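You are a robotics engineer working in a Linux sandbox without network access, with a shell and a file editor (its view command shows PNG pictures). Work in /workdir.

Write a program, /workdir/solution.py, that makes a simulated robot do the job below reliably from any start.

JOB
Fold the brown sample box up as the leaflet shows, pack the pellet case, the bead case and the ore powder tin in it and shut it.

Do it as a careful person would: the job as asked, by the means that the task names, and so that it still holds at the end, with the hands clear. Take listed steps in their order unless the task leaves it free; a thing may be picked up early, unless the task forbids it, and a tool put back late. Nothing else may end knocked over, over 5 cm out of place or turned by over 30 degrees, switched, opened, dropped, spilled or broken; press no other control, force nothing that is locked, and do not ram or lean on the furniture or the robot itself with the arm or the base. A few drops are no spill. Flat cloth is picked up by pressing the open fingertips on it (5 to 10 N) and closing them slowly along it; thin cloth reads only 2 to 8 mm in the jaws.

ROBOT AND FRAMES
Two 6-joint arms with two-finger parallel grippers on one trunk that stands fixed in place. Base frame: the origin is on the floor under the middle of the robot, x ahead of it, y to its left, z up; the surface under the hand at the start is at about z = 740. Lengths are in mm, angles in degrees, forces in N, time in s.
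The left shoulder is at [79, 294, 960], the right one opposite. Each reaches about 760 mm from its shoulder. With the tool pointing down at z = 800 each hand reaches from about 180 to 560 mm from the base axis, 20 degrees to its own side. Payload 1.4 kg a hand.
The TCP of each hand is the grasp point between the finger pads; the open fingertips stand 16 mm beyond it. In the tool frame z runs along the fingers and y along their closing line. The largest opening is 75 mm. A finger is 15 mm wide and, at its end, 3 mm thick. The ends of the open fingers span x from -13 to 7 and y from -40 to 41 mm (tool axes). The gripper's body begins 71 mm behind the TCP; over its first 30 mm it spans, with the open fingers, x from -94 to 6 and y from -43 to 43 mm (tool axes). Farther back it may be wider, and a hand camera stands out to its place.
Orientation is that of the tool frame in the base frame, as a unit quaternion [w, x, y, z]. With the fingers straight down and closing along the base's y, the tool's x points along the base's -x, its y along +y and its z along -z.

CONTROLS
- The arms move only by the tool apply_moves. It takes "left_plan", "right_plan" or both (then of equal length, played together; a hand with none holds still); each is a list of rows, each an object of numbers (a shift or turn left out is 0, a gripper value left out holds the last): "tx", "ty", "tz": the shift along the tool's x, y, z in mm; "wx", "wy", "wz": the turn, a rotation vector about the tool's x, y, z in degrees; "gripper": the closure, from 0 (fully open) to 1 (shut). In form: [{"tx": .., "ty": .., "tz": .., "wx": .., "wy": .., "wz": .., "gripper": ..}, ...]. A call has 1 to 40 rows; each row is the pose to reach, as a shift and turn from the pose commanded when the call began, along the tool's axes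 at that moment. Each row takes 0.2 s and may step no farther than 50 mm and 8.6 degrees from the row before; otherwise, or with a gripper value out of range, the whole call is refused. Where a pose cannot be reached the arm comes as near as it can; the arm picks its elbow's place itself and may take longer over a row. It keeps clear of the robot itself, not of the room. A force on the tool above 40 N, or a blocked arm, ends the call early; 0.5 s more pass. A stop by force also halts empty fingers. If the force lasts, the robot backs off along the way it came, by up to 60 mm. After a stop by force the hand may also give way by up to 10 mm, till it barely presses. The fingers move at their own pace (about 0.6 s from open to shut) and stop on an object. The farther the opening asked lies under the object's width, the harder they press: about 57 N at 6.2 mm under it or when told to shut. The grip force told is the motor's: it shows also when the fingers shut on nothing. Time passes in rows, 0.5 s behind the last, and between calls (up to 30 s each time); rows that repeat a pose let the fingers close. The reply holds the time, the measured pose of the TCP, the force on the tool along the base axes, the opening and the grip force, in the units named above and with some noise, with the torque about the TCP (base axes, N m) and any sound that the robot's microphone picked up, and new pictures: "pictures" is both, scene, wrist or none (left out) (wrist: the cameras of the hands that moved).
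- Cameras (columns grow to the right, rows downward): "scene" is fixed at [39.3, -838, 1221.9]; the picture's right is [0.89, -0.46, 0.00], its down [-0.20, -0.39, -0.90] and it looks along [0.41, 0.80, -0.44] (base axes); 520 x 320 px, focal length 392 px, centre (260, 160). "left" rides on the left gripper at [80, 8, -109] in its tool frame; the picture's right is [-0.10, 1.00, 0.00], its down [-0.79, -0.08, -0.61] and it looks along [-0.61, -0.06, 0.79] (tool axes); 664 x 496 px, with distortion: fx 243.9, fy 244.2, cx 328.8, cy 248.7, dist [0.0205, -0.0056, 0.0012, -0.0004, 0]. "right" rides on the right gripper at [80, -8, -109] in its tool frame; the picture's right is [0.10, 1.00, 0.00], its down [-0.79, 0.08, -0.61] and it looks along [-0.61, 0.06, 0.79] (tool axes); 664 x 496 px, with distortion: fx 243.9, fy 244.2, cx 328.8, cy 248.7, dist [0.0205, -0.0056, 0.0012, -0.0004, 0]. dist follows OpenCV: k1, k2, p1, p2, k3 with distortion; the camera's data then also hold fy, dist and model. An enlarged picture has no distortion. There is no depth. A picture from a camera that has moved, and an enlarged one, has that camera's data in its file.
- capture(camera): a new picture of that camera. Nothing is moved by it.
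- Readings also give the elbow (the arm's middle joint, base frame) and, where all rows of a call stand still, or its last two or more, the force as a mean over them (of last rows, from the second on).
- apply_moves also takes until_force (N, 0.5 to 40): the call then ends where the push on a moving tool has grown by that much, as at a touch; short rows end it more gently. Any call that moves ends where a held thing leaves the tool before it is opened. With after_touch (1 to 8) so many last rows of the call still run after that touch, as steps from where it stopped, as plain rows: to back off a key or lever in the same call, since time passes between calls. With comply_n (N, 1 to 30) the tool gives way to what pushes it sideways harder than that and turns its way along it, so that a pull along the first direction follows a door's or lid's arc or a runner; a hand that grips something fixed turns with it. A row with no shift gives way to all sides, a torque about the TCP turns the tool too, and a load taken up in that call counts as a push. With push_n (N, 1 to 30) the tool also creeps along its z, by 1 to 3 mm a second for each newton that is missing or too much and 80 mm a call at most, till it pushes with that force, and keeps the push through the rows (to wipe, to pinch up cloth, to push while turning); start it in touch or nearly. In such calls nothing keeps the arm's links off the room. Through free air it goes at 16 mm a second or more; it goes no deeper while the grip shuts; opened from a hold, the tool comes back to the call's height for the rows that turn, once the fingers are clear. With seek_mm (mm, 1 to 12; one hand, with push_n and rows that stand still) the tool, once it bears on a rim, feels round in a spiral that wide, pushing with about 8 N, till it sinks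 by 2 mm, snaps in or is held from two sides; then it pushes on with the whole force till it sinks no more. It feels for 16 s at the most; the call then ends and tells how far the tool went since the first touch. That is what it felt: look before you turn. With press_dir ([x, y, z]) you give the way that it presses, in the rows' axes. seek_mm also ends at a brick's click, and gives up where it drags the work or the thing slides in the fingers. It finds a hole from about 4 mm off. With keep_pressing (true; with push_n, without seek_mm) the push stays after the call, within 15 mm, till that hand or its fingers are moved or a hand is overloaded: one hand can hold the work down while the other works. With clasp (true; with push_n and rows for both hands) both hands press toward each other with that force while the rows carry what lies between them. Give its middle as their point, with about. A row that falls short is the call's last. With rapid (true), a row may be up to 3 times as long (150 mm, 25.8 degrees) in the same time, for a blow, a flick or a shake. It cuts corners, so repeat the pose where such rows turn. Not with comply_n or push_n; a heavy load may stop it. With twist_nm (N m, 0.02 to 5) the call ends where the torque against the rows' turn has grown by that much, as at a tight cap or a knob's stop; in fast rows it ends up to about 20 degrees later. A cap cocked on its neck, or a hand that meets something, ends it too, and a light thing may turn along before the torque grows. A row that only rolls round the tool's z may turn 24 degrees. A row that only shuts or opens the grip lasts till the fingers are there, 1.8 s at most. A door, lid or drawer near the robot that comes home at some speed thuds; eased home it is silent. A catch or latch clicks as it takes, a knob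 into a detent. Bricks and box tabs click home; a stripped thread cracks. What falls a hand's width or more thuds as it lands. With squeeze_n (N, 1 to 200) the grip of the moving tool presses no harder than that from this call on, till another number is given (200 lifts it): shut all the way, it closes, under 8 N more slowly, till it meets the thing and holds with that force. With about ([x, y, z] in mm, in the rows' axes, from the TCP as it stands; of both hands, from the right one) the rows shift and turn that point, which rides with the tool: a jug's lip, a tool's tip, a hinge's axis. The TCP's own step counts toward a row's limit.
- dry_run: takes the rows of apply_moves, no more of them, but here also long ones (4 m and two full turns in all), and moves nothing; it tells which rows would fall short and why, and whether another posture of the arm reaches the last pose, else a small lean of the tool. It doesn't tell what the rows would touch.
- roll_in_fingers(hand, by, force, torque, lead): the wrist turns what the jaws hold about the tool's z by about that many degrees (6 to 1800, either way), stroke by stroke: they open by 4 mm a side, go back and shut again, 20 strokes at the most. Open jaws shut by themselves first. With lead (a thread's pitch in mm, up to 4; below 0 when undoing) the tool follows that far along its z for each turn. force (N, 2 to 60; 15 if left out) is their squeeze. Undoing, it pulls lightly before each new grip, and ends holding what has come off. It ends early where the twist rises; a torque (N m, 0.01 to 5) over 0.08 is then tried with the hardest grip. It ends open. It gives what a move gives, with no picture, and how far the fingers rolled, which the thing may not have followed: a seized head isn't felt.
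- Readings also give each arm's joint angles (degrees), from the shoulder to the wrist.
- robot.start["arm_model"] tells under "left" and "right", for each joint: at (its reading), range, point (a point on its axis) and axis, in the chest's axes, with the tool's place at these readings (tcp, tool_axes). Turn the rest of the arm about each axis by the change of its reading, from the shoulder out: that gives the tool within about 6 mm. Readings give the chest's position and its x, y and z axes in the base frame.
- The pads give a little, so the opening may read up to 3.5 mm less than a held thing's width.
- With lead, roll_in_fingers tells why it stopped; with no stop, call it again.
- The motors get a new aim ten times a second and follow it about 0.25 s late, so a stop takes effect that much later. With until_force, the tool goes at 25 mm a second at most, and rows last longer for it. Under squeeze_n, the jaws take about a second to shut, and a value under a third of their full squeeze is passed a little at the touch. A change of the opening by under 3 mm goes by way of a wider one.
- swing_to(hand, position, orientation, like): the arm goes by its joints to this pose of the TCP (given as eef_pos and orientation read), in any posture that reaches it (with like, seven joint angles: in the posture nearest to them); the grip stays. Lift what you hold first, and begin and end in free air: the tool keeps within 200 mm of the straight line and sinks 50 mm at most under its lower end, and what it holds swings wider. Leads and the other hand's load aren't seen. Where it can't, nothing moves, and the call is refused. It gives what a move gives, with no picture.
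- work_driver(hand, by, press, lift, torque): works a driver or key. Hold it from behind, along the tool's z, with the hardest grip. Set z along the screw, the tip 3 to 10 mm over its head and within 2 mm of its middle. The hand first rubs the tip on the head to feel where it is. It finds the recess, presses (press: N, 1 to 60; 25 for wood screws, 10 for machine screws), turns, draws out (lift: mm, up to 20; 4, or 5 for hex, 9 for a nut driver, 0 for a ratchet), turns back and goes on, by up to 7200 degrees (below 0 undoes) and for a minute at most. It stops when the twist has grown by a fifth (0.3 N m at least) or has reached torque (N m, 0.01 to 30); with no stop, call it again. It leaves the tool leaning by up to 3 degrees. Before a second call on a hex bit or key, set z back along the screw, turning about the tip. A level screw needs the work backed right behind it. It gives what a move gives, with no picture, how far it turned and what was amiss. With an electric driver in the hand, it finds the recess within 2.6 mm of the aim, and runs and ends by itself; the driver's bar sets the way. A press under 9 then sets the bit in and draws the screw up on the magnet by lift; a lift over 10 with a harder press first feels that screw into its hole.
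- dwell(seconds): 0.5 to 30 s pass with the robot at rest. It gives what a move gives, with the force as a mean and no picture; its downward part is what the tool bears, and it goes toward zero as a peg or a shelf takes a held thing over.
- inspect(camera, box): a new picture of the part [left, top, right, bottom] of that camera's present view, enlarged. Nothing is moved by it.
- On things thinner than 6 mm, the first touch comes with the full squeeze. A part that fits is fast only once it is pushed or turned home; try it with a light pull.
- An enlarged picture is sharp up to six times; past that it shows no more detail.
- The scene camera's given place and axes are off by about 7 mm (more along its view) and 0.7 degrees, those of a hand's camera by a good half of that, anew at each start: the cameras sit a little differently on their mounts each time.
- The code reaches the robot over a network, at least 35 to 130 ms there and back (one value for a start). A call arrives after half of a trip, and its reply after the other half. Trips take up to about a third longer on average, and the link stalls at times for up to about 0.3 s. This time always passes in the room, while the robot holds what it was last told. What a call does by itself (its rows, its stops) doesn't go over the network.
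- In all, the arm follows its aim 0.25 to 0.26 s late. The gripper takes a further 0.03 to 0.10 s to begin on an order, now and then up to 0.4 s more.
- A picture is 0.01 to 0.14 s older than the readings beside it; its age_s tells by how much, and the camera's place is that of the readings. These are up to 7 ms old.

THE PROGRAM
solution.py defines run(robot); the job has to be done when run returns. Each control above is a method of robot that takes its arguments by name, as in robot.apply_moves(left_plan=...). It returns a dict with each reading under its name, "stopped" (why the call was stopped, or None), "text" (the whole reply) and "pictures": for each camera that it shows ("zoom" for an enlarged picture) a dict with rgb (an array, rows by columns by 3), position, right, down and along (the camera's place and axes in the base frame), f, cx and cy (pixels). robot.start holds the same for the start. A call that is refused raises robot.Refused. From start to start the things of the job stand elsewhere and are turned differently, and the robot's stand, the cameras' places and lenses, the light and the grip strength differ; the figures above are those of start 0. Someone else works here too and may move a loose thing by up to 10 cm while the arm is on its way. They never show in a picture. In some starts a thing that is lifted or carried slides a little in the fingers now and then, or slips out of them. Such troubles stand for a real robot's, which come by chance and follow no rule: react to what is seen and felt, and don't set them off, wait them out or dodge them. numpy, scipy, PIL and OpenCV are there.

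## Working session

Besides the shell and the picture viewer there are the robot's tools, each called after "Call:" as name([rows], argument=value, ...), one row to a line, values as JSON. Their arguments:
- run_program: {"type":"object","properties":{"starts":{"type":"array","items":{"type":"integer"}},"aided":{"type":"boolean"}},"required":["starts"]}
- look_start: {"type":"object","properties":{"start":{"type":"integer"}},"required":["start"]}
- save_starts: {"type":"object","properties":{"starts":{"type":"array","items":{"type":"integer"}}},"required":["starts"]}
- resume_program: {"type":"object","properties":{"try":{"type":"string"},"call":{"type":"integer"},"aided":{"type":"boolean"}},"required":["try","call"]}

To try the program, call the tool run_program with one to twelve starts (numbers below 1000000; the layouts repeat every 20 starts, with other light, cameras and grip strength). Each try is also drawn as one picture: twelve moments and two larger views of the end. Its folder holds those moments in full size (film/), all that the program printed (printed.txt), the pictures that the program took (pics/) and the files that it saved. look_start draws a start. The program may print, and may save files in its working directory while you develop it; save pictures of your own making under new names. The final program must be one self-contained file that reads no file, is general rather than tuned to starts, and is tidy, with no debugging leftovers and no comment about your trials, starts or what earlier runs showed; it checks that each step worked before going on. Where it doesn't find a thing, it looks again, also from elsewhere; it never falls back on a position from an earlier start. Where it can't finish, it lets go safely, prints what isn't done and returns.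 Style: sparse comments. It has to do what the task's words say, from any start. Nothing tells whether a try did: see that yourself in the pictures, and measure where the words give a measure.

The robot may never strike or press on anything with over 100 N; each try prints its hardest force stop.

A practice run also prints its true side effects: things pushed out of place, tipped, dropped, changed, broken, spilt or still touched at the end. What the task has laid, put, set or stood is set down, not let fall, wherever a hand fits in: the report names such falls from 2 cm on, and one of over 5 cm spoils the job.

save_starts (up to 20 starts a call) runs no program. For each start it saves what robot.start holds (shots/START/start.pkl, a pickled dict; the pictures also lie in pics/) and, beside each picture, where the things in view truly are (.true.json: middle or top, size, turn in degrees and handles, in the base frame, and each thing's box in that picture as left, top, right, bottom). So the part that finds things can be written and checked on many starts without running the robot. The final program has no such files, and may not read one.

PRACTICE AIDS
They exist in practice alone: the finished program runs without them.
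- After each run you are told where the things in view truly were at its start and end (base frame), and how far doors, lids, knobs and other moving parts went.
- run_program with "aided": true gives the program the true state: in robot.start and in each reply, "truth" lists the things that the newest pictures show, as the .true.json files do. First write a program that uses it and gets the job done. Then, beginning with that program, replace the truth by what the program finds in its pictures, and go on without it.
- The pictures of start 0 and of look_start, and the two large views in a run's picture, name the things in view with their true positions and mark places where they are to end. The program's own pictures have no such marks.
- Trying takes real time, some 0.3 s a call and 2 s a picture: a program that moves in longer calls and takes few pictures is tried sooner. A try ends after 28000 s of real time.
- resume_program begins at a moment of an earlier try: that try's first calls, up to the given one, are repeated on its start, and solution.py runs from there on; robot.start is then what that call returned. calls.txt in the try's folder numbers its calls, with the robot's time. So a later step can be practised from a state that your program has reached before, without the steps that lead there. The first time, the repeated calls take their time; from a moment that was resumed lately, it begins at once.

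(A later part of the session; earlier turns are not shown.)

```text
truly, parts that move: brown sample box right side turns from 90 (shut) to 0 (open) degrees: -0 at the start, -0 to 124.3 on the way, 89.8 at the end; brown sample box right front ear turns from 90 (shut) to 0 (open) degrees: -0 at the start, -0 to 150.1 on the way, 89.6 at the end; brown sample box right back ear turns from 90 (shut) to 0 (open) degrees: 0 at the start, 0 to 169.4 on the way, 89.5 at the end; brown sample box front wall turns from 90 (shut) to 0 (open) degrees: -0 at the start, -0 to 90.5 on the way, 89.5 at the end; brown sample box wall top turns from 90 (shut) to 0 (open) degrees: -0 at the start, -0.2 to 97.1 on the way, 80.7 at the end; brown sample box inner wall turns from 90 (shut) to 0 (open) degrees: -0 at the start, -0 to 111.1 on the way, 98.4 at the end; brown sample box back wall turns from 90 (shut) to 0 (open) degrees: -0 at the start, -1.8 to 90.5 on the way, 87.8 at the end; brown sample box right lid wing turns from 90 (shut) to 0 (open) degrees: 0 at the start, 0 to 172 on the way, 93.7 at the end
While raising the sides: the right hand cannot reach [ 365. -129.  767.].
While packing the cases: the left hand does not hold the pellet case.
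The box is folded, packed and shut.

start 19: the program ran to its end; ended at 806 s after 413 calls; force stops 0; side effects: none; picture: runs/065_start19/film.png
truly, at the start (base frame, mm): brown sample box middle [435.0, -233.0, 741.0], turned -171.0 degrees; pellet case middle [390.0, 97.0, 749.0], turned -116.0 degrees; brown sample box inside top [436.0, -234.0, 743.0], turned -171.0 degrees; bead case middle [388.0, 12.0, 749.0], turned -63.0 degrees; ore powder tin middle [627.0, -16.0, 749.0], turned -22.0 degrees; clean marker middle [323.0, 400.0, 749.0], turned -90.0 degrees; brown sample box right front ear middle [308.0, -137.0, 741.0], turned to -0.0 degrees (shut 90.0, open 0.0); brown sample box right side middle [326.0, -250.0, 741.0], turned to -0.0 degrees (shut 90.0, open 0.0); brown sample box front wall middle [417.0, -118.0, 741.0], turned to -0.0 degrees (shut 90.0, open 0.0); brown sample box wall top middle [412.0, -89.0, 741.0], turned to -0.0 degrees (shut 90.0, open 0.0); brown sample box inner wall middle [408.0, -60.0, 741.0], turned to -0.0 degrees (shut 90.0, open 0.0); cloth tray middle [506.0, 379.0, 755.0], turned -90.0 degrees; brown sample box right back ear middle [344.0, -364.0, 741.0], turned to 0.0 degrees (shut 90.0, open 0.0); brown sample box left front ear middle [526.0, -102.0, 741.0], turned to -0.0 degrees (shut 90.0, open 0.0); brown sample box back wall middle [453.0, -347.0, 741.0], turned to -0.0 degrees (shut 90.0, open 0.0); brown sample box left side middle [545.0, -215.0, 741.0], turned to -0.0 degrees (shut 90.0, open 0.0)
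truly, at the end (base frame, mm): brown sample box middle [392.0, -110.0, 741.0], turned 177.0 degrees; brown sample box wall top middle [396.0, -24.0, 795.0], turned to 80.4 degrees (shut 90.0, open 0.0); brown sample box lid middle [391.0, -117.0, 791.0], turned to 94.2 degrees (shut 90.0, open 0.0); brown sample box inner wall middle [395.0, -28.0, 769.0], turned to 98.7 degrees (shut 90.0, open 0.0); brown sample box front wall middle [396.0, -21.0, 768.0], turned to 89.6 degrees (shut 90.0, open 0.0); brown sample box lid flap middle [395.0, -33.0, 766.0], turned to 85.6 degrees (shut 90.0, open 0.0); brown sample box right front ear middle [341.0, -22.0, 768.0], turned to 89.6 degrees (shut 90.0, open 0.0); brown sample box right lid wing middle [313.0, -111.0, 770.0], turned to 93.0 degrees (shut 90.0, open 0.0); brown sample box right side middle [308.0, -107.0, 768.0], turned to 89.6 degrees (shut 90.0, open 0.0); brown sample box left side middle [475.0, -114.0, 768.0], turned to 90.9 degrees (shut 90.0, open 0.0); brown sample box back wall middle [388.0, -200.0, 768.0], turned to 88.0 degrees (shut 90.0, open 0.0); brown sample box right back ear middle [333.0, -194.0, 768.0], turned to 89.8 degrees (shut 90.0, open 0.0); sample box leaflet middle [680.0, -282.0, 885.0], turned -90.0 degrees
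truly, parts that move: brown sample box right front ear turns from 90 (shut) to 0 (open) degrees: -0 at the start, -0 to 154.5 on the way, 89.6 at the end; brown sample box right side turns from 90 (shut) to 0 (open) degrees: -0 at the start, -0 to 127.7 on the way, 89.6 at the end; brown sample box front wall turns from 90 (shut) to 0 (open) degrees: -0 at the start, -0 to 90.6 on the way, 89.6 at the end; brown sample box wall top turns from 90 (shut) to 0 (open) degrees: -0 at the start, -0.2 to 97.5 on the way, 80.4 at the end; brown sample box inner wall turns from 90 (shut) to 0 (open) degrees: -0 at the start, -0 to 110.9 on the way, 98.7 at the end; brown sample box right back ear turns from 90 (shut) to 0 (open) degrees: 0 at the start, -0.2 to 170 on the way, 89.8 at the end; brown sample box left front ear turns from 90 (shut) to 0 (open) degrees: -0 at the start, -2.4 to 154.1 on the way, 89.6 at the end; brown sample box back wall turns from 90 (shut) to 0 (open) degrees: -0 at the start, -1 to 90.5 on the way, 88 at the end
The box is folded, packed and shut.

start 26: the program ran to its end; ended at 979 s after 512 calls; force stops 0; side effects: none; picture: runs/065_start26/film.png
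truly, at the start (base frame, mm): brown sample box middle [279.0, -68.0, 741.0], turned -175.0 degrees; pellet case middle [395.0, 170.0, 749.0], turned -29.0 degrees; brown sample box inside top [279.0, -69.0, 743.0], turned -175.0 degrees; bead case middle [547.0, 154.0, 749.0], turned -131.0 degrees; ore powder tin middle [256.0, 234.0, 749.0], turned -133.0 degrees; brown sample box front wall middle [268.0, 48.0, 741.0], turned to -0.0 degrees (shut 90.0, open 0.0); brown sample box right side middle [168.0, -78.0, 741.0], turned to -0.0 degrees (shut 90.0, open 0.0); brown sample box left side middle [389.0, -58.0, 741.0], turned to -0.0 degrees (shut 90.0, open 0.0); brown sample box back wall middle [289.0, -183.0, 741.0], turned to -0.0 degrees (shut 90.0, open 0.0); brown sample box wall top middle [265.0, 77.0, 741.0], turned to -0.0 degrees (shut 90.0, open 0.0); brown sample box right front ear middle [158.0, 37.0, 741.0], turned to -0.0 degrees (shut 90.0, open 0.0); brown sample box left front ear middle [378.0, 57.0, 741.0], turned to -0.0 degrees (shut 90.0, open 0.0); brown sample box inner wall middle [263.0, 107.0, 741.0], turned to -0.0 degrees (shut 90.0, open 0.0); brown sample box right back ear middle [179.0, -192.0, 741.0], turned to 0.0 degrees (shut 90.0, open 0.0); brown sample box left back ear middle [399.0, -172.0, 741.0], turned to 0.0 degrees (shut 90.0, open 0.0); sample box leaflet middle [577.0, -130.0, 885.0], turned -90.0 degrees
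truly, at the end (base frame, mm): brown sample box middle [339.0, 82.0, 741.0], turned 47.0 degrees; pellet case middle [327.0, 164.0, 752.0], turned -81.0 degrees; brown sample box inside top [338.0, 83.0, 743.0], turned 47.0 degrees; bead case middle [293.0, 125.0, 752.0], turned -42.0 degrees; ore powder tin middle [254.0, 87.0, 752.0], turned 117.0 degrees; brown sample box right lid wing middle [307.0, 222.0, 863.0], turned to 90.5 degrees (shut 90.0, open 0.0); brown sample box lid flap middle [246.0, 170.0, 949.0], turned to 73.2 degrees (shut 90.0, open 0.0); brown sample box lid middle [237.0, 178.0, 857.0], turned to 47.4 degrees (shut 90.0, open 0.0); brown sample box right back ear middle [317.0, 192.0, 775.0], turned to 78.0 degrees (shut 90.0, open 0.0); brown sample box right side middle [402.0, 149.0, 767.0], turned to 72.6 degrees (shut 90.0, open 0.0); brown sample box left lid wing middle [198.0, 107.0, 863.0], turned to 92.8 degrees (shut 90.0, open 0.0); brown sample box back wall middle [259.0, 158.0, 758.0], turned to 37.0 degrees (shut 90.0, open 0.0); brown sample box right front ear middle [451.0, 65.0, 775.0], turned to 75.2 degrees (shut 90.0, open 0.0); brown sample box inner wall middle [417.0, 8.0, 805.0], turned to 92.2 degrees (shut 90.0, open 0.0); brown sample box left back ear middle [228.0, 99.0, 775.0], turned to 76.9 degrees (shut 90.0, open 0.0); brown sample box wall top middle [430.0, -4.0, 785.0], turned to -5.4 degrees (shut 90.0, open 0.0)
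truly, parts that move: brown sample box front wall turns from 90 (shut) to 0 (open) degrees: -0 at the start, -0 to 90.5 on the way, 51.1 at the end; brown sample box right side turns from 90 (shut) to 0 (open) degrees: -0 at the start, -0 to 136.7 on the way, 72.6 at the end; brown sample box left side turns from 90 (shut) to 0 (open) degrees: -0 at the start, -0 to 137.3 on the way, 73.9 at the end; brown sample box back wall turns from 90 (shut) to 0 (open) degrees: -0 at the start, -1.1 to 90.5 on the way, 37 at the end; brown sample box wall top turns from 90 (shut) to 0 (open) degrees: -0 at the start, -29.7 to 97.1 on the way, -5.4 at the end; brown sample box right front ear turns from 90 (shut) to 0 (open) degrees: -0 at the start, -1.6 to 148.2 on the way, 75.2 at the end; brown sample box left front ear turns from 90 (shut) to 0 (open) degrees: -0 at the start, -1.8 to 152.8 on the way, 89.6 at the end; brown sample box inner wall turns from 90 (shut) to 0 (open) degrees: -0 at the start, -0 to 157.5 on the way, 92.2 at the end
While raising the wings and flap: an arm was held up.
While shutting the lid: the lid is not shut.
While shutting the lid: the box does not look as it should.
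While shutting the lid: the box does not look as it should.

start 10: the program ran to its end; ended at 798 s after 406 calls; force stops 0; side effects: none; picture: runs/065_start10/film.png
truly, at the start (base frame, mm): brown sample box middle [349.0, -96.0, 741.0], turned -167.0 degrees; pellet case middle [454.0, 159.0, 749.0], turned -8.0 degrees; brown sample box inside top [349.0, -98.0, 743.0], turned -167.0 degrees; bead case middle [411.0, 248.0, 749.0], turned 130.0 degrees; ore powder tin middle [585.0, 148.0, 749.0], turned -171.0 degrees; brown sample box right side middle [241.0, -121.0, 741.0], turned to 0.0 degrees (shut 90.0, open 0.0); brown sample box right front ear middle [215.0, -9.0, 741.0], turned to -0.0 degrees (shut 90.0, open 0.0); brown sample box front wall middle [322.0, 17.0, 741.0], turned to -0.0 degrees (shut 90.0, open 0.0); brown sample box right back ear middle [268.0, -233.0, 741.0], turned to 0.0 degrees (shut 90.0, open 0.0); brown sample box wall top middle [315.0, 46.0, 741.0], turned to -0.0 degrees (shut 90.0, open 0.0); brown sample box inner wall middle [308.0, 74.0, 741.0], turned to -0.0 degrees (shut 90.0, open 0.0); brown sample box back wall middle [375.0, -209.0, 741.0], turned to -0.0 degrees (shut 90.0, open 0.0); brown sample box left side middle [456.0, -70.0, 741.0], turned to -0.0 degrees (shut 90.0, open 0.0); brown sample box left front ear middle [430.0, 41.0, 741.0], turned to -0.0 degrees (shut 90.0, open 0.0); brown sample box left back ear middle [483.0, -182.0, 741.0], turned to 0.0 degrees (shut 90.0, open 0.0); brown sample box right lid wing middle [304.0, -343.0, 741.0], turned to 0.0 degrees (shut 90.0, open 0.0)
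truly, at the end (base frame, mm): brown sample box middle [415.0, -96.0, 741.0], turned 179.0 degrees; brown sample box wall top middle [416.0, -10.0, 795.0], turned to 79.7 degrees (shut 90.0, open 0.0); brown sample box lid middle [415.0, -103.0, 791.0], turned to 94.1 degrees (shut 90.0, open 0.0); brown sample box inner wall middle [416.0, -14.0, 770.0], turned to 99.4 degrees (shut 90.0, open 0.0); brown sample box front wall middle [416.0, -7.0, 768.0], turned to 89.6 degrees (shut 90.0, open 0.0); brown sample box lid flap middle [416.0, -18.0, 766.0], turned to 85.8 degrees (shut 90.0, open 0.0); brown sample box right front ear middle [362.0, -9.0, 768.0], turned to 89.6 degrees (shut 90.0, open 0.0); brown sample box right lid wing middle [336.0, -99.0, 771.0], turned to 92.4 degrees (shut 90.0, open 0.0); brown sample box right side middle [331.0, -95.0, 768.0], turned to 90.7 degrees (shut 90.0, open 0.0); brown sample box left side middle [499.0, -97.0, 768.0], turned to 91.0 degrees (shut 90.0, open 0.0); brown sample box back wall middle [414.0, -186.0, 768.0], turned to 88.0 degrees (shut 90.0, open 0.0); brown sample box right back ear middle [360.0, -181.0, 768.0], turned to 89.5 degrees (shut 90.0, open 0.0); sample box leaflet middle [625.0, -131.0, 885.0], turned -90.0 degrees; chute middle [378.0, -673.0, 765.0], turned 90.0 degrees; chute middle [293.0, -673.0, 765.0], turned -90.0 degrees; chute middle [378.0, -721.0, 765.0], turned -90.0 degrees
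truly, parts that move: brown sample box right side turns from 90 (shut) to 0 (open) degrees: 0 at the start, 0 to 133.4 on the way, 90.7 at the end; brown sample box right front ear turns from 90 (shut) to 0 (open) degrees: -0 at the start, -0 to 149.2 on the way, 89.6 at the end; brown sample box front wall turns from 90 (shut) to 0 (open) degrees: -0 at the start, -0 to 90.5 on the way, 89.6 at the end; brown sample box right back ear turns from 90 (shut) to 0 (open) degrees: 0 at the start, -0.2 to 169.3 on the way, 89.5 at the end; brown sample box wall top turns from 90 (shut) to 0 (open) degrees: -0 at the start, -0.3 to 97.6 on the way, 79.7 at the end; brown sample box inner wall turns from 90 (shut) to 0 (open) degrees: -0 at the start, -0 to 111.2 on the way, 99.4 at the end; brown sample box back wall turns from 90 (shut) to 0 (open) degrees: -0 at the start, -0.8 to 90.5 on the way, 88 at the end; brown sample box left side turns from 90 (shut) to 0 (open) degrees: -0 at the start, -0 to 137.5 on the way, 91 at the end
The box is folded, packed and shut.

start 8: the program ran to its end; ended at 248 s after 126 calls; force stops 0; side effects: sample box on the floor; picture: runs/065_start8/film.png
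truly, at the start (base frame, mm): brown sample box middle [440.0, -103.0, 741.0], turned 166.0 degrees; pellet case middle [480.0, 141.0, 749.0], turned -20.0 degrees; brown sample box inside top [439.0, -105.0, 743.0], turned 166.0 degrees; bead case middle [583.0, 228.0, 749.0], turned -129.0 degrees; ore powder tin middle [619.0, 123.0, 749.0], turned 105.0 degrees; brown sample box right side middle [332.0, -76.0, 741.0], turned to -0.0 degrees (shut 90.0, open 0.0); clean marker middle [373.0, 500.0, 749.0], turned -90.0 degrees; brown sample box right back ear middle [304.0, -187.0, 741.0], turned to 0.0 degrees (shut 90.0, open 0.0); brown sample box right front ear middle [361.0, 36.0, 741.0], turned to -0.0 degrees (shut 90.0, open 0.0); brown sample box back wall middle [411.0, -215.0, 741.0], turned to -0.0 degrees (shut 90.0, open 0.0); brown sample box right lid wing middle [285.0, -301.0, 741.0], turned to 0.0 degrees (shut 90.0, open 0.0); brown sample box front wall middle [468.0, 9.0, 741.0], turned to -0.0 degrees (shut 90.0, open 0.0); brown sample box wall top middle [476.0, 38.0, 741.0], turned to -0.0 degrees (shut 90.0, open 0.0); brown sample box lid middle [383.0, -322.0, 741.0], turned to -0.0 degrees (shut 90.0, open 0.0); brown sample box inner wall middle [483.0, 66.0, 741.0], turned to -0.0 degrees (shut 90.0, open 0.0); brown sample box left side middle [547.0, -131.0, 741.0], turned to -0.0 degrees (shut 90.0, open 0.0)
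truly, at the end (base frame, mm): brown sample box middle [481.0, -397.0, 2.0], turned 59.0 degrees; pellet case middle [471.0, 168.0, 749.0], turned -17.0 degrees; brown sample box inside top [480.0, -396.0, 3.0], turned 59.0 degrees; bead case middle [583.0, 228.0, 749.0], turned -129.0 degrees; ore powder tin middle [619.0, 123.0, 749.0], turned 105.0 degrees
truly, parts that move: brown sample box right side turns from 90 (shut) to 0 (open) degrees: -0 at the start, -0 to 0.8 on the way, 0.8 at the end; brown sample box right back ear turns from 90 (shut) to 0 (open) degrees: 0 at the start, 0 to 0.1 on the way, 0.1 at the end; brown sample box right front ear turns from 90 (shut) to 0 (open) degrees: -0 at the start, -0 to 0.2 on the way, 0.2 at the end; brown sample box back wall turns from 90 (shut) to 0 (open) degrees: -0 at the start, -0 to 0.1 on the way, 0 at the end; brown sample box right lid wing turns from 90 (shut) to 0 (open) degrees: 0 at the start, 0 to 0 on the way, 0 at the end; brown sample box front wall turns from 90 (shut) to 0 (open) degrees: -0 at the start, -0 to 0.3 on the way, 0 at the end; brown sample box wall top turns from 90 (shut) to 0 (open) degrees: -0 at the start, -0.2 to -0 on the way, -0.1 at the end; brown sample box lid turns from 90 (shut) to 0 (open) degrees: -0 at the start, -0 to -0 on the way, -0 at the end
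While raising the sides: the box does not look as it should.
While raising the sides: an arm was held up.
While raising the sides: an arm was held up.
While raising the sides: an arm was held up.

start 16: the program ran to its end; ended at 848 s after 445 calls; force stops 0; side effects: none; picture: runs/065_start16/film.png
truly, at the start (base frame, mm): brown sample box middle [345.0, -245.0, 741.0], turned 163.0 degrees; pellet case middle [291.0, 183.0, 749.0], turned -133.0 degrees; brown sample box inside top [344.0, -246.0, 743.0], turned 163.0 degrees; bead case middle [463.0, 26.0, 749.0], turned 105.0 degrees; ore powder tin middle [279.0, 1.0, 749.0], turned 12.0 degrees; brown sample box inner wall middle [396.0, -77.0, 741.0], turned to -0.0 degrees (shut 90.0, open 0.0); brown sample box right side middle [239.0, -212.0, 741.0], turned to -0.0 degrees (shut 90.0, open 0.0); brown sample box front wall middle [379.0, -134.0, 741.0], turned to -0.0 degrees (shut 90.0, open 0.0); brown sample box right front ear middle [273.0, -102.0, 741.0], turned to -0.0 degrees (shut 90.0, open 0.0); brown sample box wall top middle [388.0, -106.0, 741.0], turned to -0.0 degrees (shut 90.0, open 0.0); sample box leaflet middle [576.0, -230.0, 885.0], turned -90.0 degrees; brown sample box left side middle [451.0, -277.0, 741.0], turned to -0.0 degrees (shut 90.0, open 0.0); brown sample box back wall middle [311.0, -355.0, 741.0], turned to -0.0 degrees (shut 90.0, open 0.0); brown sample box left front ear middle [484.0, -167.0, 741.0], turned to -0.0 degrees (shut 90.0, open 0.0); brown sample box right back ear middle [205.0, -322.0, 741.0], turned to 0.0 degrees (shut 90.0, open 0.0); brown sample box left back ear middle [417.0, -387.0, 741.0], turned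 to 0.0 degrees (shut 90.0, open 0.0)
truly, at the end (base frame, mm): brown sample box middle [389.0, -103.0, 741.0], turned 179.0 degrees; brown sample box wall top middle [390.0, -17.0, 795.0], turned to 80.2 degrees (shut 90.0, open 0.0); brown sample box lid middle [389.0, -110.0, 791.0], turned to 94.2 degrees (shut 90.0, open 0.0); brown sample box inner wall middle [390.0, -21.0, 770.0], turned to 98.9 degrees (shut 90.0, open 0.0); brown sample box front wall middle [390.0, -14.0, 768.0], turned to 89.6 degrees (shut 90.0, open 0.0); brown sample box lid flap middle [390.0, -26.0, 767.0], turned to 85.7 degrees (shut 90.0, open 0.0); brown sample box right front ear middle [335.0, -17.0, 768.0], turned to 89.6 degrees (shut 90.0, open 0.0); brown sample box right lid wing middle [310.0, -107.0, 771.0], turned to 93.2 degrees (shut 90.0, open 0.0); brown sample box right side middle [305.0, -102.0, 768.0], turned to 90.6 degrees (shut 90.0, open 0.0); brown sample box left side middle [472.0, -104.0, 768.0], turned to 90.7 degrees (shut 90.0, open 0.0); brown sample box back wall middle [388.0, -193.0, 768.0], turned to 87.9 degrees (shut 90.0, open 0.0); brown sample box right back ear middle [333.0, -189.0, 768.0], turned to 89.5 degrees (shut 90.0, open 0.0); sample box leaflet middle [579.0, -230.0, 885.0], turned -90.0 degrees; chute middle [328.0, -773.0, 765.0], turned 90.0 degrees; chute middle [243.0, -773.0, 765.0], turned -90.0 degrees
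truly, parts that move: brown sample box inner wall turns from 90 (shut) to 0 (open) degrees: -0 at the start, -0 to 111 on the way, 98.9 at the end; brown sample box right side turns from 90 (shut) to 0 (open) degrees: -0 at the start, -0 to 134.4 on the way, 90.6 at the end; brown sample box front wall turns from 90 (shut) to 0 (open) degrees: -0 at the start, -0 to 90.5 on the way, 89.6 at the end; brown sample box right front ear turns from 90 (shut) to 0 (open) degrees: -0 at the start, -0.2 to 151 on the way, 89.6 at the end; brown sample box wall top turns from 90 (shut) to 0 (open) degrees: -0 at the start, -0.2 to 97.4 on the way, 80.2 at the end; brown sample box left side turns from 90 (shut) to 0 (open) degrees: -0 at the start, -0 to 137.3 on the way, 90.7 at the end; brown sample box back wall turns from 90 (shut) to 0 (open) degrees: -0 at the start, -0.8 to 90.5 on the way, 87.9 at the end; brown sample box left front ear turns from 90 (shut) to 0 (open) degrees: -0 at the start, -1.6 to 151.6 on the way, 89.6 at the end
The box is folded, packed and shut.

start 9: the program ran to its end; ended at 194 s after 109 calls; force stops 0; side effects: none; picture: runs/065_start9/film.png
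truly, at the start (base frame, mm): brown sample box middle [405.0, -250.0, 741.0], turned -177.0 degrees; pellet case middle [389.0, 143.0, 749.0], turned 17.0 degrees; brown sample box inside top [405.0, -252.0, 743.0], turned -177.0 degrees; bead case middle [364.0, 65.0, 749.0], turned 177.0 degrees; ore powder tin middle [519.0, 47.0, 749.0], turned 83.0 degrees; brown sample box right side middle [294.0, -256.0, 741.0], turned to -0.0 degrees (shut 90.0, open 0.0); brown sample box right front ear middle [288.0, -141.0, 741.0], turned to -0.0 degrees (shut 90.0, open 0.0); brown sample box front wall middle [398.0, -134.0, 741.0], turned to -0.0 degrees (shut 90.0, open 0.0); brown sample box wall top middle [397.0, -105.0, 741.0], turned to -0.0 degrees (shut 90.0, open 0.0); brown sample box inner wall middle [395.0, -75.0, 741.0], turned to -0.0 degrees (shut 90.0, open 0.0); brown sample box right back ear middle [301.0, -371.0, 741.0], turned to 0.0 degrees (shut 90.0, open 0.0); brown sample box back wall middle [411.0, -366.0, 741.0], turned to -0.0 degrees (shut 90.0, open 0.0); brown sample box left side middle [515.0, -244.0, 741.0], turned to -0.0 degrees (shut 90.0, open 0.0); brown sample box left front ear middle [509.0, -129.0, 741.0], turned to -0.0 degrees (shut 90.0, open 0.0); sample box leaflet middle [613.0, -235.0, 885.0], turned -87.0 degrees; brown sample box left back ear middle [522.0, -359.0, 741.0], turned to 0.0 degrees (shut 90.0, open 0.0)
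truly, at the end (base frame, mm): brown sample box middle [405.0, -250.0, 741.0], turned -177.0 degrees; pellet case middle [389.0, 143.0, 749.0], turned 17.0 degrees; brown sample box inside top [405.0, -252.0, 743.0], turned -177.0 degrees; bead case middle [364.0, 65.0, 749.0], turned 177.0 degrees; ore powder tin middle [519.0, 47.0, 749.0], turned 83.0 degrees; brown sample box inner wall middle [395.0, -75.0, 741.0], turned to -0.0 degrees (shut 90.0, open 0.0); brown sample box wall top middle [397.0, -105.0, 741.0], turned to -0.0 degrees (shut 90.0, open 0.0); brown sample box front wall middle [398.0, -134.0, 741.0], turned to -0.0 degrees (shut 90.0, open 0.0); brown sample box right front ear middle [288.0, -141.0, 741.0], turned to -0.0 degrees (shut 90.0, open 0.0); brown sample box back wall middle [411.0, -366.0, 741.0], turned to -0.0 degrees (shut 90.0, open 0.0); brown sample box left front ear middle [509.0, -129.0, 741.0], turned to -0.0 degrees (shut 90.0, open 0.0); brown sample box right back ear middle [301.0, -371.0, 741.0], turned to 0.0 degrees (shut 90.0, open 0.0); brown sample box lid middle [418.0, -476.0, 741.0], turned to 0.0 degrees (shut 90.0, open 0.0); brown sample box right side middle [294.0, -256.0, 741.0], turned to -0.0 degrees (shut 90.0, open 0.0); brown sample box right lid wing middle [318.0, -485.0, 741.0], turned to 0.0 degrees (shut 90.0, open 0.0); brown sample box left back ear middle [522.0, -359.0, 741.0], turned to 0.0 degrees (shut 90.0, open 0.0)
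truly, parts that move: brown sample box right side turns from 90 (shut) to 0 (open) degrees: -0 at the start, -0 to -0 on the way, -0 at the end; brown sample box right front ear turns from 90 (shut) to 0 (open) degrees: -0 at the start, -0 to -0 on the way, -0 at the end; brown sample box front wall turns from 90 (shut) to 0 (open) degrees: -0 at the start, -0 to -0 on the way, -0 at the end; brown sample box wall top turns from 90 (shut) to 0 (open) degrees: -0 at the start, -0 to -0 on the way, -0 at the end; brown sample box inner wall turns from 90 (shut) to 0 (open) degrees: -0 at the start, -0 to -0 on the way, -0 at the end; brown sample box right back ear turns from 90 (shut) to 0 (open) degrees: 0 at the start, 0 to 0 on the way, 0 at the end; brown sample box back wall turns from 90 (shut) to 0 (open) degrees: -0 at the start, -0 to -0 on the way, -0 at the end; brown sample box left side turns from 90 (shut) to 0 (open) degrees: -0 at the start, -0 to -0 on the way, -0 at the end
While finding the things: the leaflet was not found.
While finding the things: the leaflet was not found.
While finding the things: the leaflet was not found.
While finding the things: the leaflet was not found.

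start 15: the program ran to its end; ended at 1132 s after 567 calls; force stops 0; side effects: none; picture: runs/065_start15/film.png
truly, at the start (base frame, mm): brown sample box middle [401.0, -140.0, 741.0], turned -170.0 degrees; pellet case middle [584.0, 260.0, 749.0], turned -132.0 degrees; brown sample box inside top [401.0, -142.0, 743.0], turned -170.0 degrees; bead case middle [413.0, 244.0, 749.0], turned 99.0 degrees; ore powder tin middle [467.0, 158.0, 749.0], turned -84.0 degrees; clean marker middle [323.0, 550.0, 749.0], turned -90.0 degrees; brown sample box right front ear middle [273.0, -45.0, 741.0], turned to -0.0 degrees (shut 90.0, open 0.0); brown sample box right side middle [292.0, -159.0, 741.0], turned to 0.0 degrees (shut 90.0, open 0.0); brown sample box front wall middle [382.0, -26.0, 741.0], turned to -0.0 degrees (shut 90.0, open 0.0); brown sample box wall top middle [377.0, 3.0, 741.0], turned to -0.0 degrees (shut 90.0, open 0.0); brown sample box inner wall middle [372.0, 32.0, 741.0], turned to -0.0 degrees (shut 90.0, open 0.0); brown sample box right back ear middle [311.0, -272.0, 741.0], turned to 0.0 degrees (shut 90.0, open 0.0); brown sample box back wall middle [420.0, -254.0, 741.0], turned to -0.0 degrees (shut 90.0, open 0.0); cloth tray middle [506.0, 529.0, 755.0], turned -90.0 degrees; brown sample box left front ear middle [491.0, -8.0, 741.0], turned to -0.0 degrees (shut 90.0, open 0.0); brown sample box left side middle [510.0, -122.0, 741.0], turned to -0.0 degrees (shut 90.0, open 0.0)
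truly, at the end (base frame, mm): brown sample box middle [432.0, -84.0, 741.0], turned 179.0 degrees; brown sample box wall top middle [433.0, 2.0, 795.0], turned to 80.1 degrees (shut 90.0, open 0.0); brown sample box lid middle [432.0, -91.0, 791.0], turned to 94.5 degrees (shut 90.0, open 0.0); brown sample box inner wall middle [433.0, -2.0, 770.0], turned to 99.0 degrees (shut 90.0, open 0.0); brown sample box front wall middle [433.0, 6.0, 768.0], turned to 89.6 degrees (shut 90.0, open 0.0); brown sample box lid flap middle [433.0, -6.0, 766.0], turned to 85.4 degrees (shut 90.0, open 0.0); brown sample box right front ear middle [379.0, 3.0, 768.0], turned to 89.6 degrees (shut 90.0, open 0.0); brown sample box right lid wing middle [354.0, -87.0, 770.0], turned to 94.1 degrees (shut 90.0, open 0.0); brown sample box right side middle [348.0, -83.0, 768.0], turned to 90.9 degrees (shut 90.0, open 0.0); brown sample box left side middle [516.0, -85.0, 768.0], turned to 90.6 degrees (shut 90.0, open 0.0); brown sample box back wall middle [431.0, -174.0, 768.0], turned to 87.8 degrees (shut 90.0, open 0.0); brown sample box right back ear middle [377.0, -169.0, 768.0], turned to 89.5 degrees (shut 90.0, open 0.0); sample box leaflet middle [677.0, -130.0, 885.0], turned -90.0 degrees; chute middle [343.0, -673.0, 765.0], turned -90.0 degrees; chute middle [428.0, -673.0, 765.0], turned 90.0 degrees; chute middle [343.0, -721.0, 765.0], turned -90.0 degrees
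truly, parts that move: brown sample box right front ear turns from 90 (shut) to 0 (open) degrees: -0 at the start, -0 to 151 on the way, 89.6 at the end; brown sample box right side turns from 90 (shut) to 0 (open) degrees: 0 at the start, 0 to 129.5 on the way, 90.9 at the end; brown sample box front wall turns from 90 (shut) to 0 (open) degrees: -0 at the start, -0 to 90.5 on the way, 89.6 at the end; brown sample box wall top turns from 90 (shut) to 0 (open) degrees: -0 at the start, -0.3 to 96.5 on the way, 80.1 at the end; brown sample box inner wall turns from 90 (shut) to 0 (open) degrees: -0 at the start, -0 to 111.4 on the way, 99 at the end; brown sample box right back ear turns from 90 (shut) to 0 (open) degrees: 0 at the start, 0 to 169.9 on the way, 89.5 at the end; brown sample box back wall turns from 90 (shut) to 0 (open) degrees: -0 at the start, -0.4 to 90.5 on the way, 87.8 at the end; brown sample box left front ear turns from 90 (shut) to 0 (open) degrees: -0 at the start, -2 to 151.5 on the way, 89.6 at the end
The box is folded, packed and shut.
```

```bash
cd /workdir && cp -r src /workdir/src_065
cat tools/sum.py | head -40; grep -v "^   #" runs/065_start8/out.txt | cut -c1-150 | head -40
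```

```text
# compact summary of the last batch of runs (or of the given pattern)
import sys,glob,re
ds=sorted(glob.glob('/workdir/runs/*')); pat=sys.argv[1] if len(sys.argv)>1 else ds[-1].split('/')[-1][:3]
for d in [d for d in ds if d.split('/')[-1].startswith(pat)]:
    out=[d.split('/')[-1]]
    try: L=open(d+'/out.txt').read().split('\n')
    except FileNotFoundError: L=open(d+'/printed.txt').read().split('\n')
    import numpy as np
    E=[[float(x) for x in m[1].split()] for l in L if (m:=re.search(r':\d+ . \[.*?\] e \[(.*?)\]',l))]; E0=np.median(E,0) if E else np.zeros(3)
    seen=set()
    for l in L:
        if l.startswith('=='): w=l.split(); out.append(f'\n {w[1]} {w[2]} {w[3]}'+(''.join(' '+x for x in w[5:] if x!='['))+':')
        elif l.startswith('calib'): out.append('cal%.1f'%max(map(float,re.search(r'miss \[(.*)\]',l)[1].split())))
        elif m:=re.match(r'(#\d+) t\d+ (\w+):\d+ . \[(.*?)\] e (\[.*?\])?(.*)s(\d\.\d\d) d([\d.inf]+)(.*)',l):
            e=[round(float(x)-y) for x,y in zip(m[4][1:-1].split(),E0)] if m[4] else [0]
            s=(re.sub(r'(-?\d+)\((-?\d+)\)',lambda k:k[2] if abs(int(k[1])-int(k[2]))<5 else k[0],m[8].strip()) or m[2][:5])+m[5].strip()
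            s=' '.join(w for w in s.split() if '(' not in w or w.split('=')[0]+w[w.index('('):] not in seen) or m[2][:5]; seen|={w.split('=')[0]+w[w.index('('):] for w in s.split() if '(' in w}
            if float(m[6])<0.8 or float(m[7])>3 or max(map(abs,e))>6: s+=f'!{m[1]} s{m[6]} d{m[7]} e{e}'
            out.append(s+',')
        elif m:=re.match(r'(#\d+) t\d+ (\w+).*?\[(.*?)\] e (\[.*?\])?.*uv \[(.*)\]',l):
            e=[round(float(x)-y) for x,y in zip(m[4][1:-1].split(),E0)] if m[4] else [0]; uv=[round(float(x)) for x in m[5].split()]
            out.append(m[2][:4]+(str(uv) if max(map(abs,uv))<100 else '')+(f'!{m[1]} e{e}' if max(map(abs,e))>6 else '')+',')
        elif l.strip(): out.append('<'+re.sub(r'\(the readings.*|While .*?:|stopped in |the force on the tool ','',l.strip())[:150]+'>')
    text=' '.join(out).split('\n'); n=0
    for l in text:
        if l.startswith((' look_round',' look_closely')) and 'PRINT' not in l: continue
        step=l.split()[0]; again=step==prev if 'prev' in dir() else False; prev=step
        m=re.search(r'<PRINT.*',l)
        print((l[:60] if again else l[:330])+(' ... '+m[0][:70] if m and m.end()>(60 if again else 330) else ''))
== look_round #0 t0 07:36:49 
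calib [431.1 -97.3 -14.3] miss [0.4 0.2 0.5 0.6 0.2 0.2 0.3 0.4] 1s
calib [431.  -97.4 -14.3] miss [0.4 0.2 0.5 0.5 0.2 0.2 0.3 0.4] 1s
#20 t32 pellet case [470.4 145.6   0. ] e [-9.6  4.6] uv [-21.8 245.2]
#20 t32 bead case [573.6 232.  -37.5] e [-9.4  4. ] uv [ 56.8 354.4]
#20 t32 ore powder tin [607.6 127.6   0. ] e [-11.4   4.6] uv [115.6 261.6]
== clear_room #20 t32 07:37:51 [ 647.5 -170.   740. ]
#23 t45 pellet case [469.8 145.6   0. ] e [-10.2   4.6] uv [-22.4 245. ]
#30 t57 pellet case [460.6 172.    0. ] e [-10.4   4. ] uv [-37.8 268.3]
#40 t78 slide:1045 r [ 384.5 -133.3   -2.8] e [-7.5  5.7  0.2]  s0.97 d1.6
== look_closely #40 t78 07:38:48 
calib [ 382.8 -134.9   -2.9] miss [0.2 0.3 0.7 0.9 0.5 0.4 0.8 0.7 0.4 0.9 0.4 0.6 0.4 0.4 0.6 0.6 0.5 0.6] 1s
calib [ 382.8 -134.8   -2.9] miss [0.2 0.3 0.7 0.9 0.5 0.4 0.8 0.7 0.4 0.8 0.4 0.6 0.4 0.4 0.6 0.6 0.5 0.6] 1s
== raise_sides #65 t117 07:39:56 
#70 t135 measure_panel:1165 r [ 383.4 -134.2   -2.6] e [-8.6  4.8  0.4]  s0.97 d1.7 FS=-0(0)
#78 t150 measure_panel:1165 r [ 379.5 -134.8   -3. ] e [-9.5  5.2  0. ]  s0.97 d1.8 FS=18(18)
#89 t170 measure_panel:1165 r [ 382.4 -134.    -3.3] e [-8.6  5.  -0.3]  s0.96 d1.9 FS=75(74)
#92 t175 measure_panel:1165 r [ 381.1 -134.9   -3.3] e [-9.9  4.1 -0.3]  s0.96 d1.4 NS=2(1)
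#100 t190 measure_panel:1165 r [237.3  -2.8 -16.3] e [-243.7  394.2  104.7]  s0.12 d14.0 NS=2
#100 t190 measure_panel:1165 r [237.3  -2.8 -16.3] e [-243.7  394.2  104.7]  s0.13 d14.0 FS=71 NS=2
#104 t196 measure_panel:1165 r [ 381.1 -134.9   -3.3] e [-99.9 262.1 117.7]  s0.00 d15.0 NS=86
#104 t196 measure_panel:1165 r [ 381.1 -134.9   -3.3] e [-99.9 262.1 117.7]  s0.00 d15.0 FS=112 NS=86
#107 t203 measure_panel:1165 r [159.2 -13.6  -4.6] e [-321.8  383.4  116.4]  s0.38 d15.0 NS=2
#107 t203 measure_panel:1165 r [159.2 -13.6  -4.6] e [-321.8  383.4  116.4]  s0.40 d15.0 FS=80 NS=2
#110 t208 measure_panel:1165 r [ 53.7 -27.8  25.8] e [-427.3  369.2  146.8]  s0.80 d10.9 NS=2
#110 t208 measure_panel:1165 r [ 53.7 -27.8  25.8] e [-427.3  369.2  146.8]  s0.80 d10.9 FS=77 NS=2
PRINT While raising the sides: the box does not look as it should.
== raise_sides #111 t211 07:41:51 
PRINT While raising the sides: an arm was held up.
== raise_sides #115 t219 07:41:58 
PRINT While raising the sides: an arm was held up.
== raise_sides #119 t229 07:42:06 
PRINT While raising the sides: an arm was held up.
== raise_sides #123 t240 07:42:16 
o)
                ~~~~^^^^^^^^^^^^^^^^^
  File "solution.py", line 340, in play
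    raise Trouble("an arm was held up")
<run_path>.Trouble: an arm was held up
```

View /workdir/runs/065_start10/film.png

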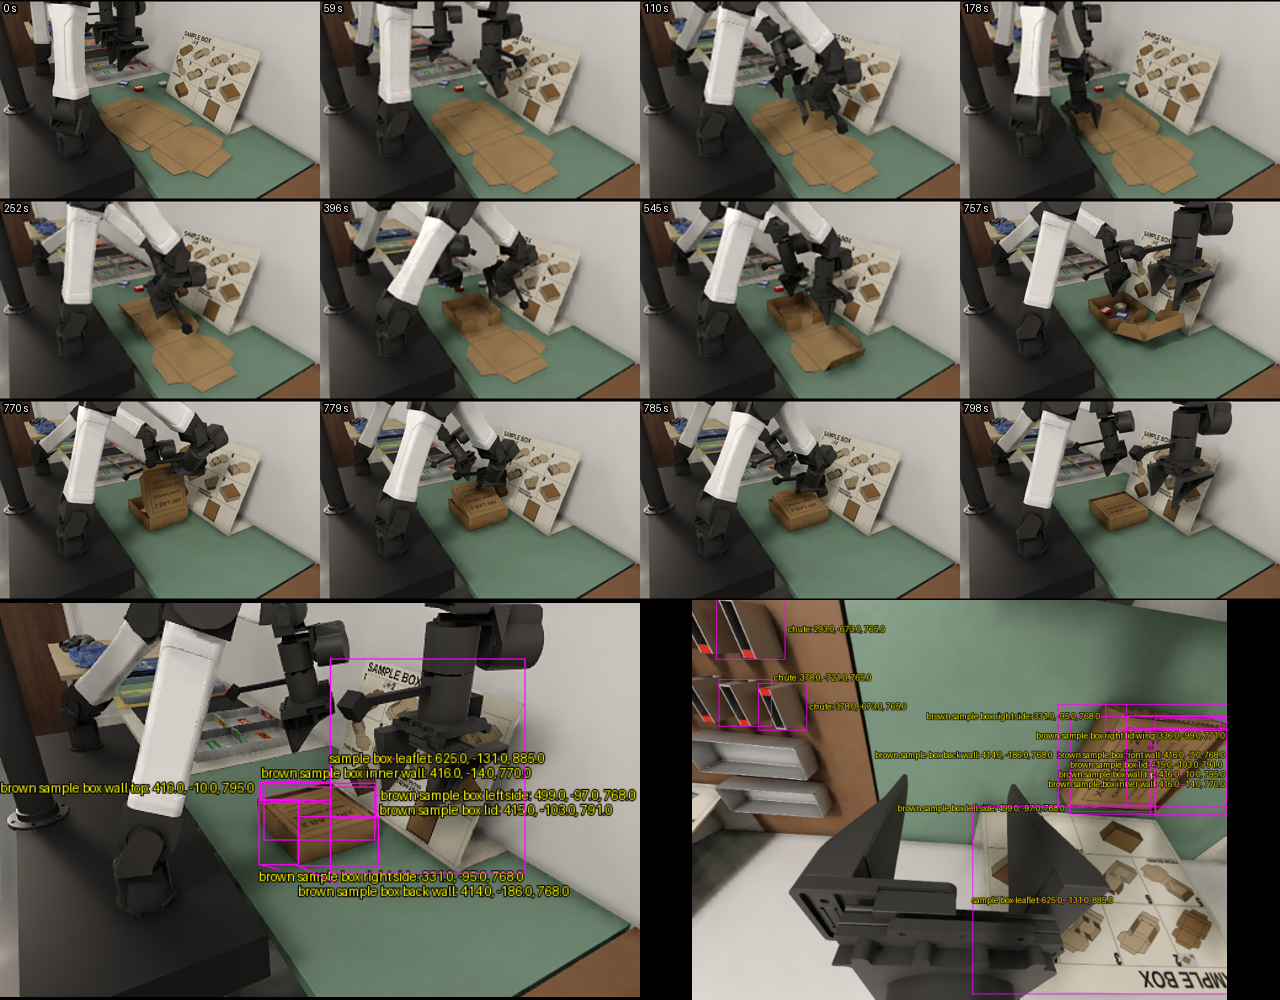

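```bash
cd /workdir && python3 tools/sum.py 065 | grep -v "^ clear_room.*[^>]$" | cut -c1-260 | awk '/^065_start8/{s=1} /^065_start9/{s=0} !s'
```

```text
065_start10 
 raise_sides #55 t100: FS=0, FS=17, FS=74, NS=6(1), NS=6, NS=22, NS=72, 
 fold_ears #109 t213: NBE=-0, NBE=89, NS=72, FBE=-1, FBE=83(89), FS=74, NFE=0, NFE=76, NS=72, FFE=-1, FFE=77, FS=74, 
 fold_front #172 t323: FS=74, fold_, front=46 top=21 FFE=78(86), <#202 roll_over:1293 >>  ['heard: click, click']> fold_, 
 raise_lid_rim #210 t405: flap=0, flap=17, flap=73, FW=0, FW=7, FW=23, FW=73, FW=96, slide, NW=1, NW=7, NW=21, NW=71, NW=93, 
 raise_back #316 t626: raise, back=26 lid=-2, 
 pack #332 t670: bead, bead[1, -36], pack, ore, ore[38, 32], pack, pell, pell[-33, 34], pack, pell[-36, 32], bead[-1, -33], ore[36, 32], 
 shut_lid #374 t750: <#378 push_lid_over:1392 PEEK box 415,-94,0 t0 front=90 top=80 inner=101 back=25 flap=73 FS=91 FBE=89 NS=91 NW=93 NFE=90 NBE=88> <#380 push_lid_over:1395 PEEK box 415,-94,0 t0 front=90 top=80 inner=101 lid=-1 flap=73 FS=91 FW=95 FBE=89 NS=
065_start15 
 raise_sides #65 t120: slide, FS=0, FS=17, FS=74, NS=1, NS=12(18), NS=28, NS=70, 
 fold_ears #128 t250: NBE=0, NBE=89, NS=70, FBE=-1, FBE=89, FS=74, NFE=0, NFE=77, NS=70, FFE=-1, FFE=77, FS=74, 
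 fold_front #191 t361: FS=74, fold_, front=46 top=15(20) FFE=78(86), <#219 roll_over:1291 >> row 5 (left hand): the held thing left the tool; the commanded pose is now the measured one []> <#228 roll_over:1291 >>  ['heard: click, click']> fold_, 
 raise_lid_rim #238 t463: slide, flap=0, flap=6(0), slide, flap=0, measu, slide, flap=0, flap=0, flap=0, slide, flap=0, flap=0, slide, flap=0, flap=0, flap=16, slide, flap=16, flap=72, FW=0, FW=8, FW=21, FW=73, FW=86, FW=86, FW=97, slide, NW=1, NW=10, NW=23, N
 raise_back #477 t960: raise, back=27 lid=-4, 
 pack #493 t1004: bead, bead[3, -37], pack, ore, ore[40, 36], pack, pell, pell[-32, 37], pack, pell[-35, 31], bead[1, -35], ore[39, 35], 
 shut_lid #535 t1084: <#539 push_lid_over:1392 PEEK box 432,-83,-1 t0 front=90 top=80 inner=100 back=25 flap=72 FS=91 FBE=88 NS=91 NW=94 NFE=90 NBE=89> <#541 push_lid_over:1395 PEEK box 432,-83,-1 t0 front=90 top=80 inner=100 lid=-1 flap=72 FS=91 FW=96 FBE=88 
065_start16 
 raise_sides #84 t150: slide, FS=0, FS=17, FS=73, slide, NS=1, NS=18, NS=73, 
 fold_ears #147 t275: slide, NBE=-0, NBE=88, NS=73, FBE=-1, FBE=89, FS=73, NFE=-0, NFE=76, NS=73, FFE=-1, FFE=77, FS=74, 
 fold_front #219 t399: FS=74, fold_, front=46 top=22 FFE=78(86), <#249 roll_over:1293 >>  ['heard: click, click']> fold_, 
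 raise_lid_rim #257 t481: flap=0, flap=18, flap=73, slide, FW=0, FW=18, FW=73, FW=94, slide, NW=1, NW=18, NW=72, NW=93, 
 raise_back #354 t681: raise, back=28 lid=-4, 
 pack #370 t724: bead, bead[1, -37], pack, ore, ore[39, 29], pack, pell, pell[-29, 35], pack, pell[-31, 31], bead[1, -38], ore[39, 26], 
 shut_lid #413 t802: <#417 push_lid_over:1392 PEEK box 391,-100,0 t0 front=90 top=80 inner=100 back=25 flap=74 FS=91 FBE=89 NS=91 NW=93 NFE=90 NBE=88> <#419 push_lid_over:1395 PEEK box 391,-100,0 t0 front=90 top=80 inner=100 lid=-1 flap=74 FS=91 FW=94 FBE=89 N
065_start19 
 raise_sides #76 t143: FS=0, <#85 prise:1141 >> row 16 (right hand): the held thing left the tool; the commanded pose is now the measured one []> FS=16, FS=74, NS=1, NS=18, NS=71, 
 fold_ears #123 t242: NBE=-0, NBE=88, NS=71, FBE=-1, FBE=89, FS=75, NFE=0, NFE=79, NS=71, FFE=-1, FFE=78, FS=75, 
 fold_front #186 t354: FS=75, fold_, front=46 top=20 FFE=79(87), <#216 roll_over:1293 >>  ['heard: click, click']> fold_, 
 raise_lid_rim #224 t437: flap=0, flap=18, flap=73, FW=0, FW=18, FW=73, FW=95, NW=1, NW=7, NW=22, NW=72, NW=93, 
 raise_back #313 t621: raise, back=27 lid=-3, 
 pack #329 t665: bead, bead[-6, -32], pack, ore, ore, ore, ore[33, 32], pack, pell, pell[-40, 32], pack, pell[-37, 31], bead[-3, -35], ore[33, 32], 
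 shut_lid #381 t758: <#385 push_lid_over:1392 PEEK box 393,-106,-2 t0 front=90 top=80 inner=100 back=25 flap=73 FS=91 FBE=89 NS=90 NW=93 NFE=90 NBE=88> <#387 push_lid_over:1395 PEEK box 393,-106,-2 t0 front=90 top=80 inner=100 lid=-2 flap=73 FS=91 FW=94 FBE=89
065_start23 
 raise_sides #55 t101: slide, FS=0, FS=18, FS=73, slide, NS=0, NS=18, NS=70, 
 fold_ears #120 t228: NBE=-0, NBE=89, NS=70, <#139 hold_side:1193 >> row 4 (left hand): the arm was blocked; the commanded pose is now the measured one []> <PRINT  an arm was held up.> <#140 loosen:1064 >> row 4 (left hand): the arm was blocked; the commanded 
 fold_ears #144 t275: <PRINT  the left hand cannot reach [53 ... <PRINT  the left hand cannot reach [531. -89. 815.].> <#146 loosen:106
 fold_ears #148 t282: <PRINT  the left hand cannot reach [53 ... <PRINT  the left hand cannot reach [531. -89. 815.].> 
 fold_ears #151 t286: <PRINT  the left hand cannot reach [53 ... <PRINT  the left hand cannot reach [531. -89. 815.].> 
 fold_ears #154 t291: <", line 374, in swing> <raise Trouble
065_start26 
 raise_sides #61 t114: FS=0, FS=17, FS=74, slide, NS=1, NS=18, NS=72, 
 fold_ears #117 t227: slide, NBE=-1, NBE=89, NS=72, FBE=-1, FBE=89, FS=74, NFE=-1, NFE=75, NS=73, FFE=-1, FFE=78, FS=74, 
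 fold_front #189 t354: FS=74, fold_, front=46 top=20 FFE=79(86), <#219 roll_over:1293 >>  ['heard: click, click']> fold_, 
 raise_lid_rim #227 t438: slide, flap=0, flap=18, flap=73, slide, FW=1, FW=18, FW=73, FW=96, slide, NW=1, <#312 prise:1141 >> row 16 (right hand): the held thing left the tool; the commanded pose is now the measured one []> NW=16, <#323 prise:1149 >> row 9 (ri
 raise_lid_rim #325 t641: NW=72, NW=94, 
 raise_back #336 t666: slide, raise, back=26 lid=-2, 
 pack #362 t729: bead, bead[1, -42], pack, ore, ore, ore, ore[36, 30], pack, pell, pell[-34, 36], pack, pell[-34, 31], bead[0, -41], ore[34, 29], 
 shut_lid #410 t823: <#414 push_lid_over:1392 PEEK box 394,-96,3 t0 front=90 top=80 inner=100 flap=73 FS=91 FBE=89 NS=91 NW=94 NFE=90 NBE=89> <#416 push_lid_over:1395 PEEK box 394,-96,3 t0 front=90 top=80 inner=100 lid=-1 flap=73 FS=91 FW=95 FBE=89 NS=91 NW=94
 shut_lid #442 t872: back=88, <#449 push_lid_over:1392 PEEK  ... <PRINT  the box does not look as it should.> 
 shut_lid #486 t940: front=90(51) top=80(-5) inner=99(92) ba ... <PRINT  the box does not look as it should.> 
 shut_lid #499 t962: lid=55(47)!#502 s0.23 d1.4 e[-75, 36, 6
065_start34 
 raise_sides #76 t140: slide, FS=0, FS=17!#96 s0.96 d1.9 e[2, 7, 1], FS=73!#107 s0.97 d2.5 e[0, 7, 0], NS=9(1), NS=18, NS=73, 
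 fold_ears #129 t248: NBE=-0, NBE=88, NS=73, FBE=-1, FBE=88, FS=73, NFE=-0, NFE=77, NS=73, FFE=-1, FFE=79, FS=73, 
 fold_front #192 t358: FS=73, fold_, front=46 top=19, <#222 roll_over:1293 >>  ['heard: click, click']> fold_, 
 raise_lid_rim #230 t440: flap=0, flap=18, flap=73, FW=0, FW=18, FW=72, FW=94, slide, NW=1, NW=19, NW=72, NW=86, NW=92(86), 
 raise_back #324 t632: raise, back=25 lid=-3, 
 pack #340 t675: bead, bead[1, -37], pack, ore, ore[38, 30], pack, pell!#370 e[12, -7], pell, pell, pell[-32, 35], pack, pell[-36, 33], bead[0, -37], ore[36, 31], 
 shut_lid #392 t766: <#396 push_lid_over:1392 PEEK box 406,-99,-2 t0 front=90 top=80 inner=101 back=24 flap=73 FS=91 FBE=88 NS=91 NW=86 NFE=90 NBE=88> <#398 push_lid_over:1395 PEEK box 406,-99,-2 t0 front=90 top=80 inner=101 lid=-2 flap=73 FS=91 FW=94 FBE=88 N
 shut_lid #425 t820: back=44 lid=13!#428 s0.73 d1.2 e[0, -1, ... <PRINT  the lid is not shut.> 
 shut_lid #486 t918: back=44 lid=17!#489 s0.76 d1.1 e[0, -1, ... <PRINT  the lid is not shut.> 
 shut_lid #547 t1016: back=44 lid=17!#550 s0.75 d1.1 e[1, 0, ... <PRINT  the lid is not shut.> 
 shut_lid #593 t1090: back=44 lid=17, slide, <#607 push_lid_
065_start5 
 raise_sides #65 t116: FS=0, FS=17, FS=73, NS=1, NS=15, <PRINT  the right hand cannot reach [ 365. -129.  767.].> 
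 raise_sides #107 t207: NS=28, NS=67, 
 fold_ears #122 t234: NBE=1, NBE=88, NS=67, FBE=9(-1), FBE=89, FS=73, NFE=0, NFE=77, NS=68, FFE=-1, FFE=84(78), FS=74, 
 fold_front #185 t347: FS=74, slide, fold_, front=46 top=21, <#220 roll_over:1291 >> row 5 (left hand): the held thing left the tool; the commanded pose is now the measured one []> <#226 roll_over:1292 >>  ['heard: click, click']> fold_, 
 raise_lid_rim #235 t456: slide, flap=12(0), measu, slide, measu, flap=0, slide, flap=0, flap=0, slide, flap=0, flap=0, flap=16, slide, flap=16, flap=27, flap=70, FW=1, FW=0, FW=0, FW=0, FW=0, slide, FW=0, FW=7, FW=22, FW=74, FW=83, FW=83, FW=97, slide, NW=0, 
 raise_back #498 t995: slide, raise, back=27 lid=-3, 
 pack #524 t1058: bead, bead, bead, bead[-4, -31], pack, ore, ore[36, 34], pack, pell!#561 e[-8, 1], <PRINT  the left hand does not hold the pellet case.> 
 pack #566 t1141: pell!#569 e[-8, -1], pell!#572 e[-8, 0], p
 shut_lid #584 t1166: <#588 push_lid_over:1392 PEEK box 400,-102,-2 t0 front=90 top=81 inner=100 back=25 flap=70 FS=91 FBE=88 NS=90 NW=94 NFE=90 NBE=88> <#590 push_lid_over:1395 PEEK box 400,-102,-2 t0 front=90 top=81 inner=100 lid=-2 flap=70 FS=91 FW=96 FBE=8
065_start9 
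 look_round #0 t0: cal0.6 cal0.6 <PRINT  the leaflet was not found.> 
 look_round #22 t37: cal0.8 cal0.8 <PRINT  the leaflet was n ... <PRINT  the leaflet was not found.> 
 look_round #44 t75: cal1.0 cal1.0 <PRINT  the leaflet was n ... <PRINT  the leaflet was not found.> 
 look_round #66 t113: cal1.1 cal1.1 <PRINT  the leaflet was  ... <PRINT  the leaflet was not found.> 
```

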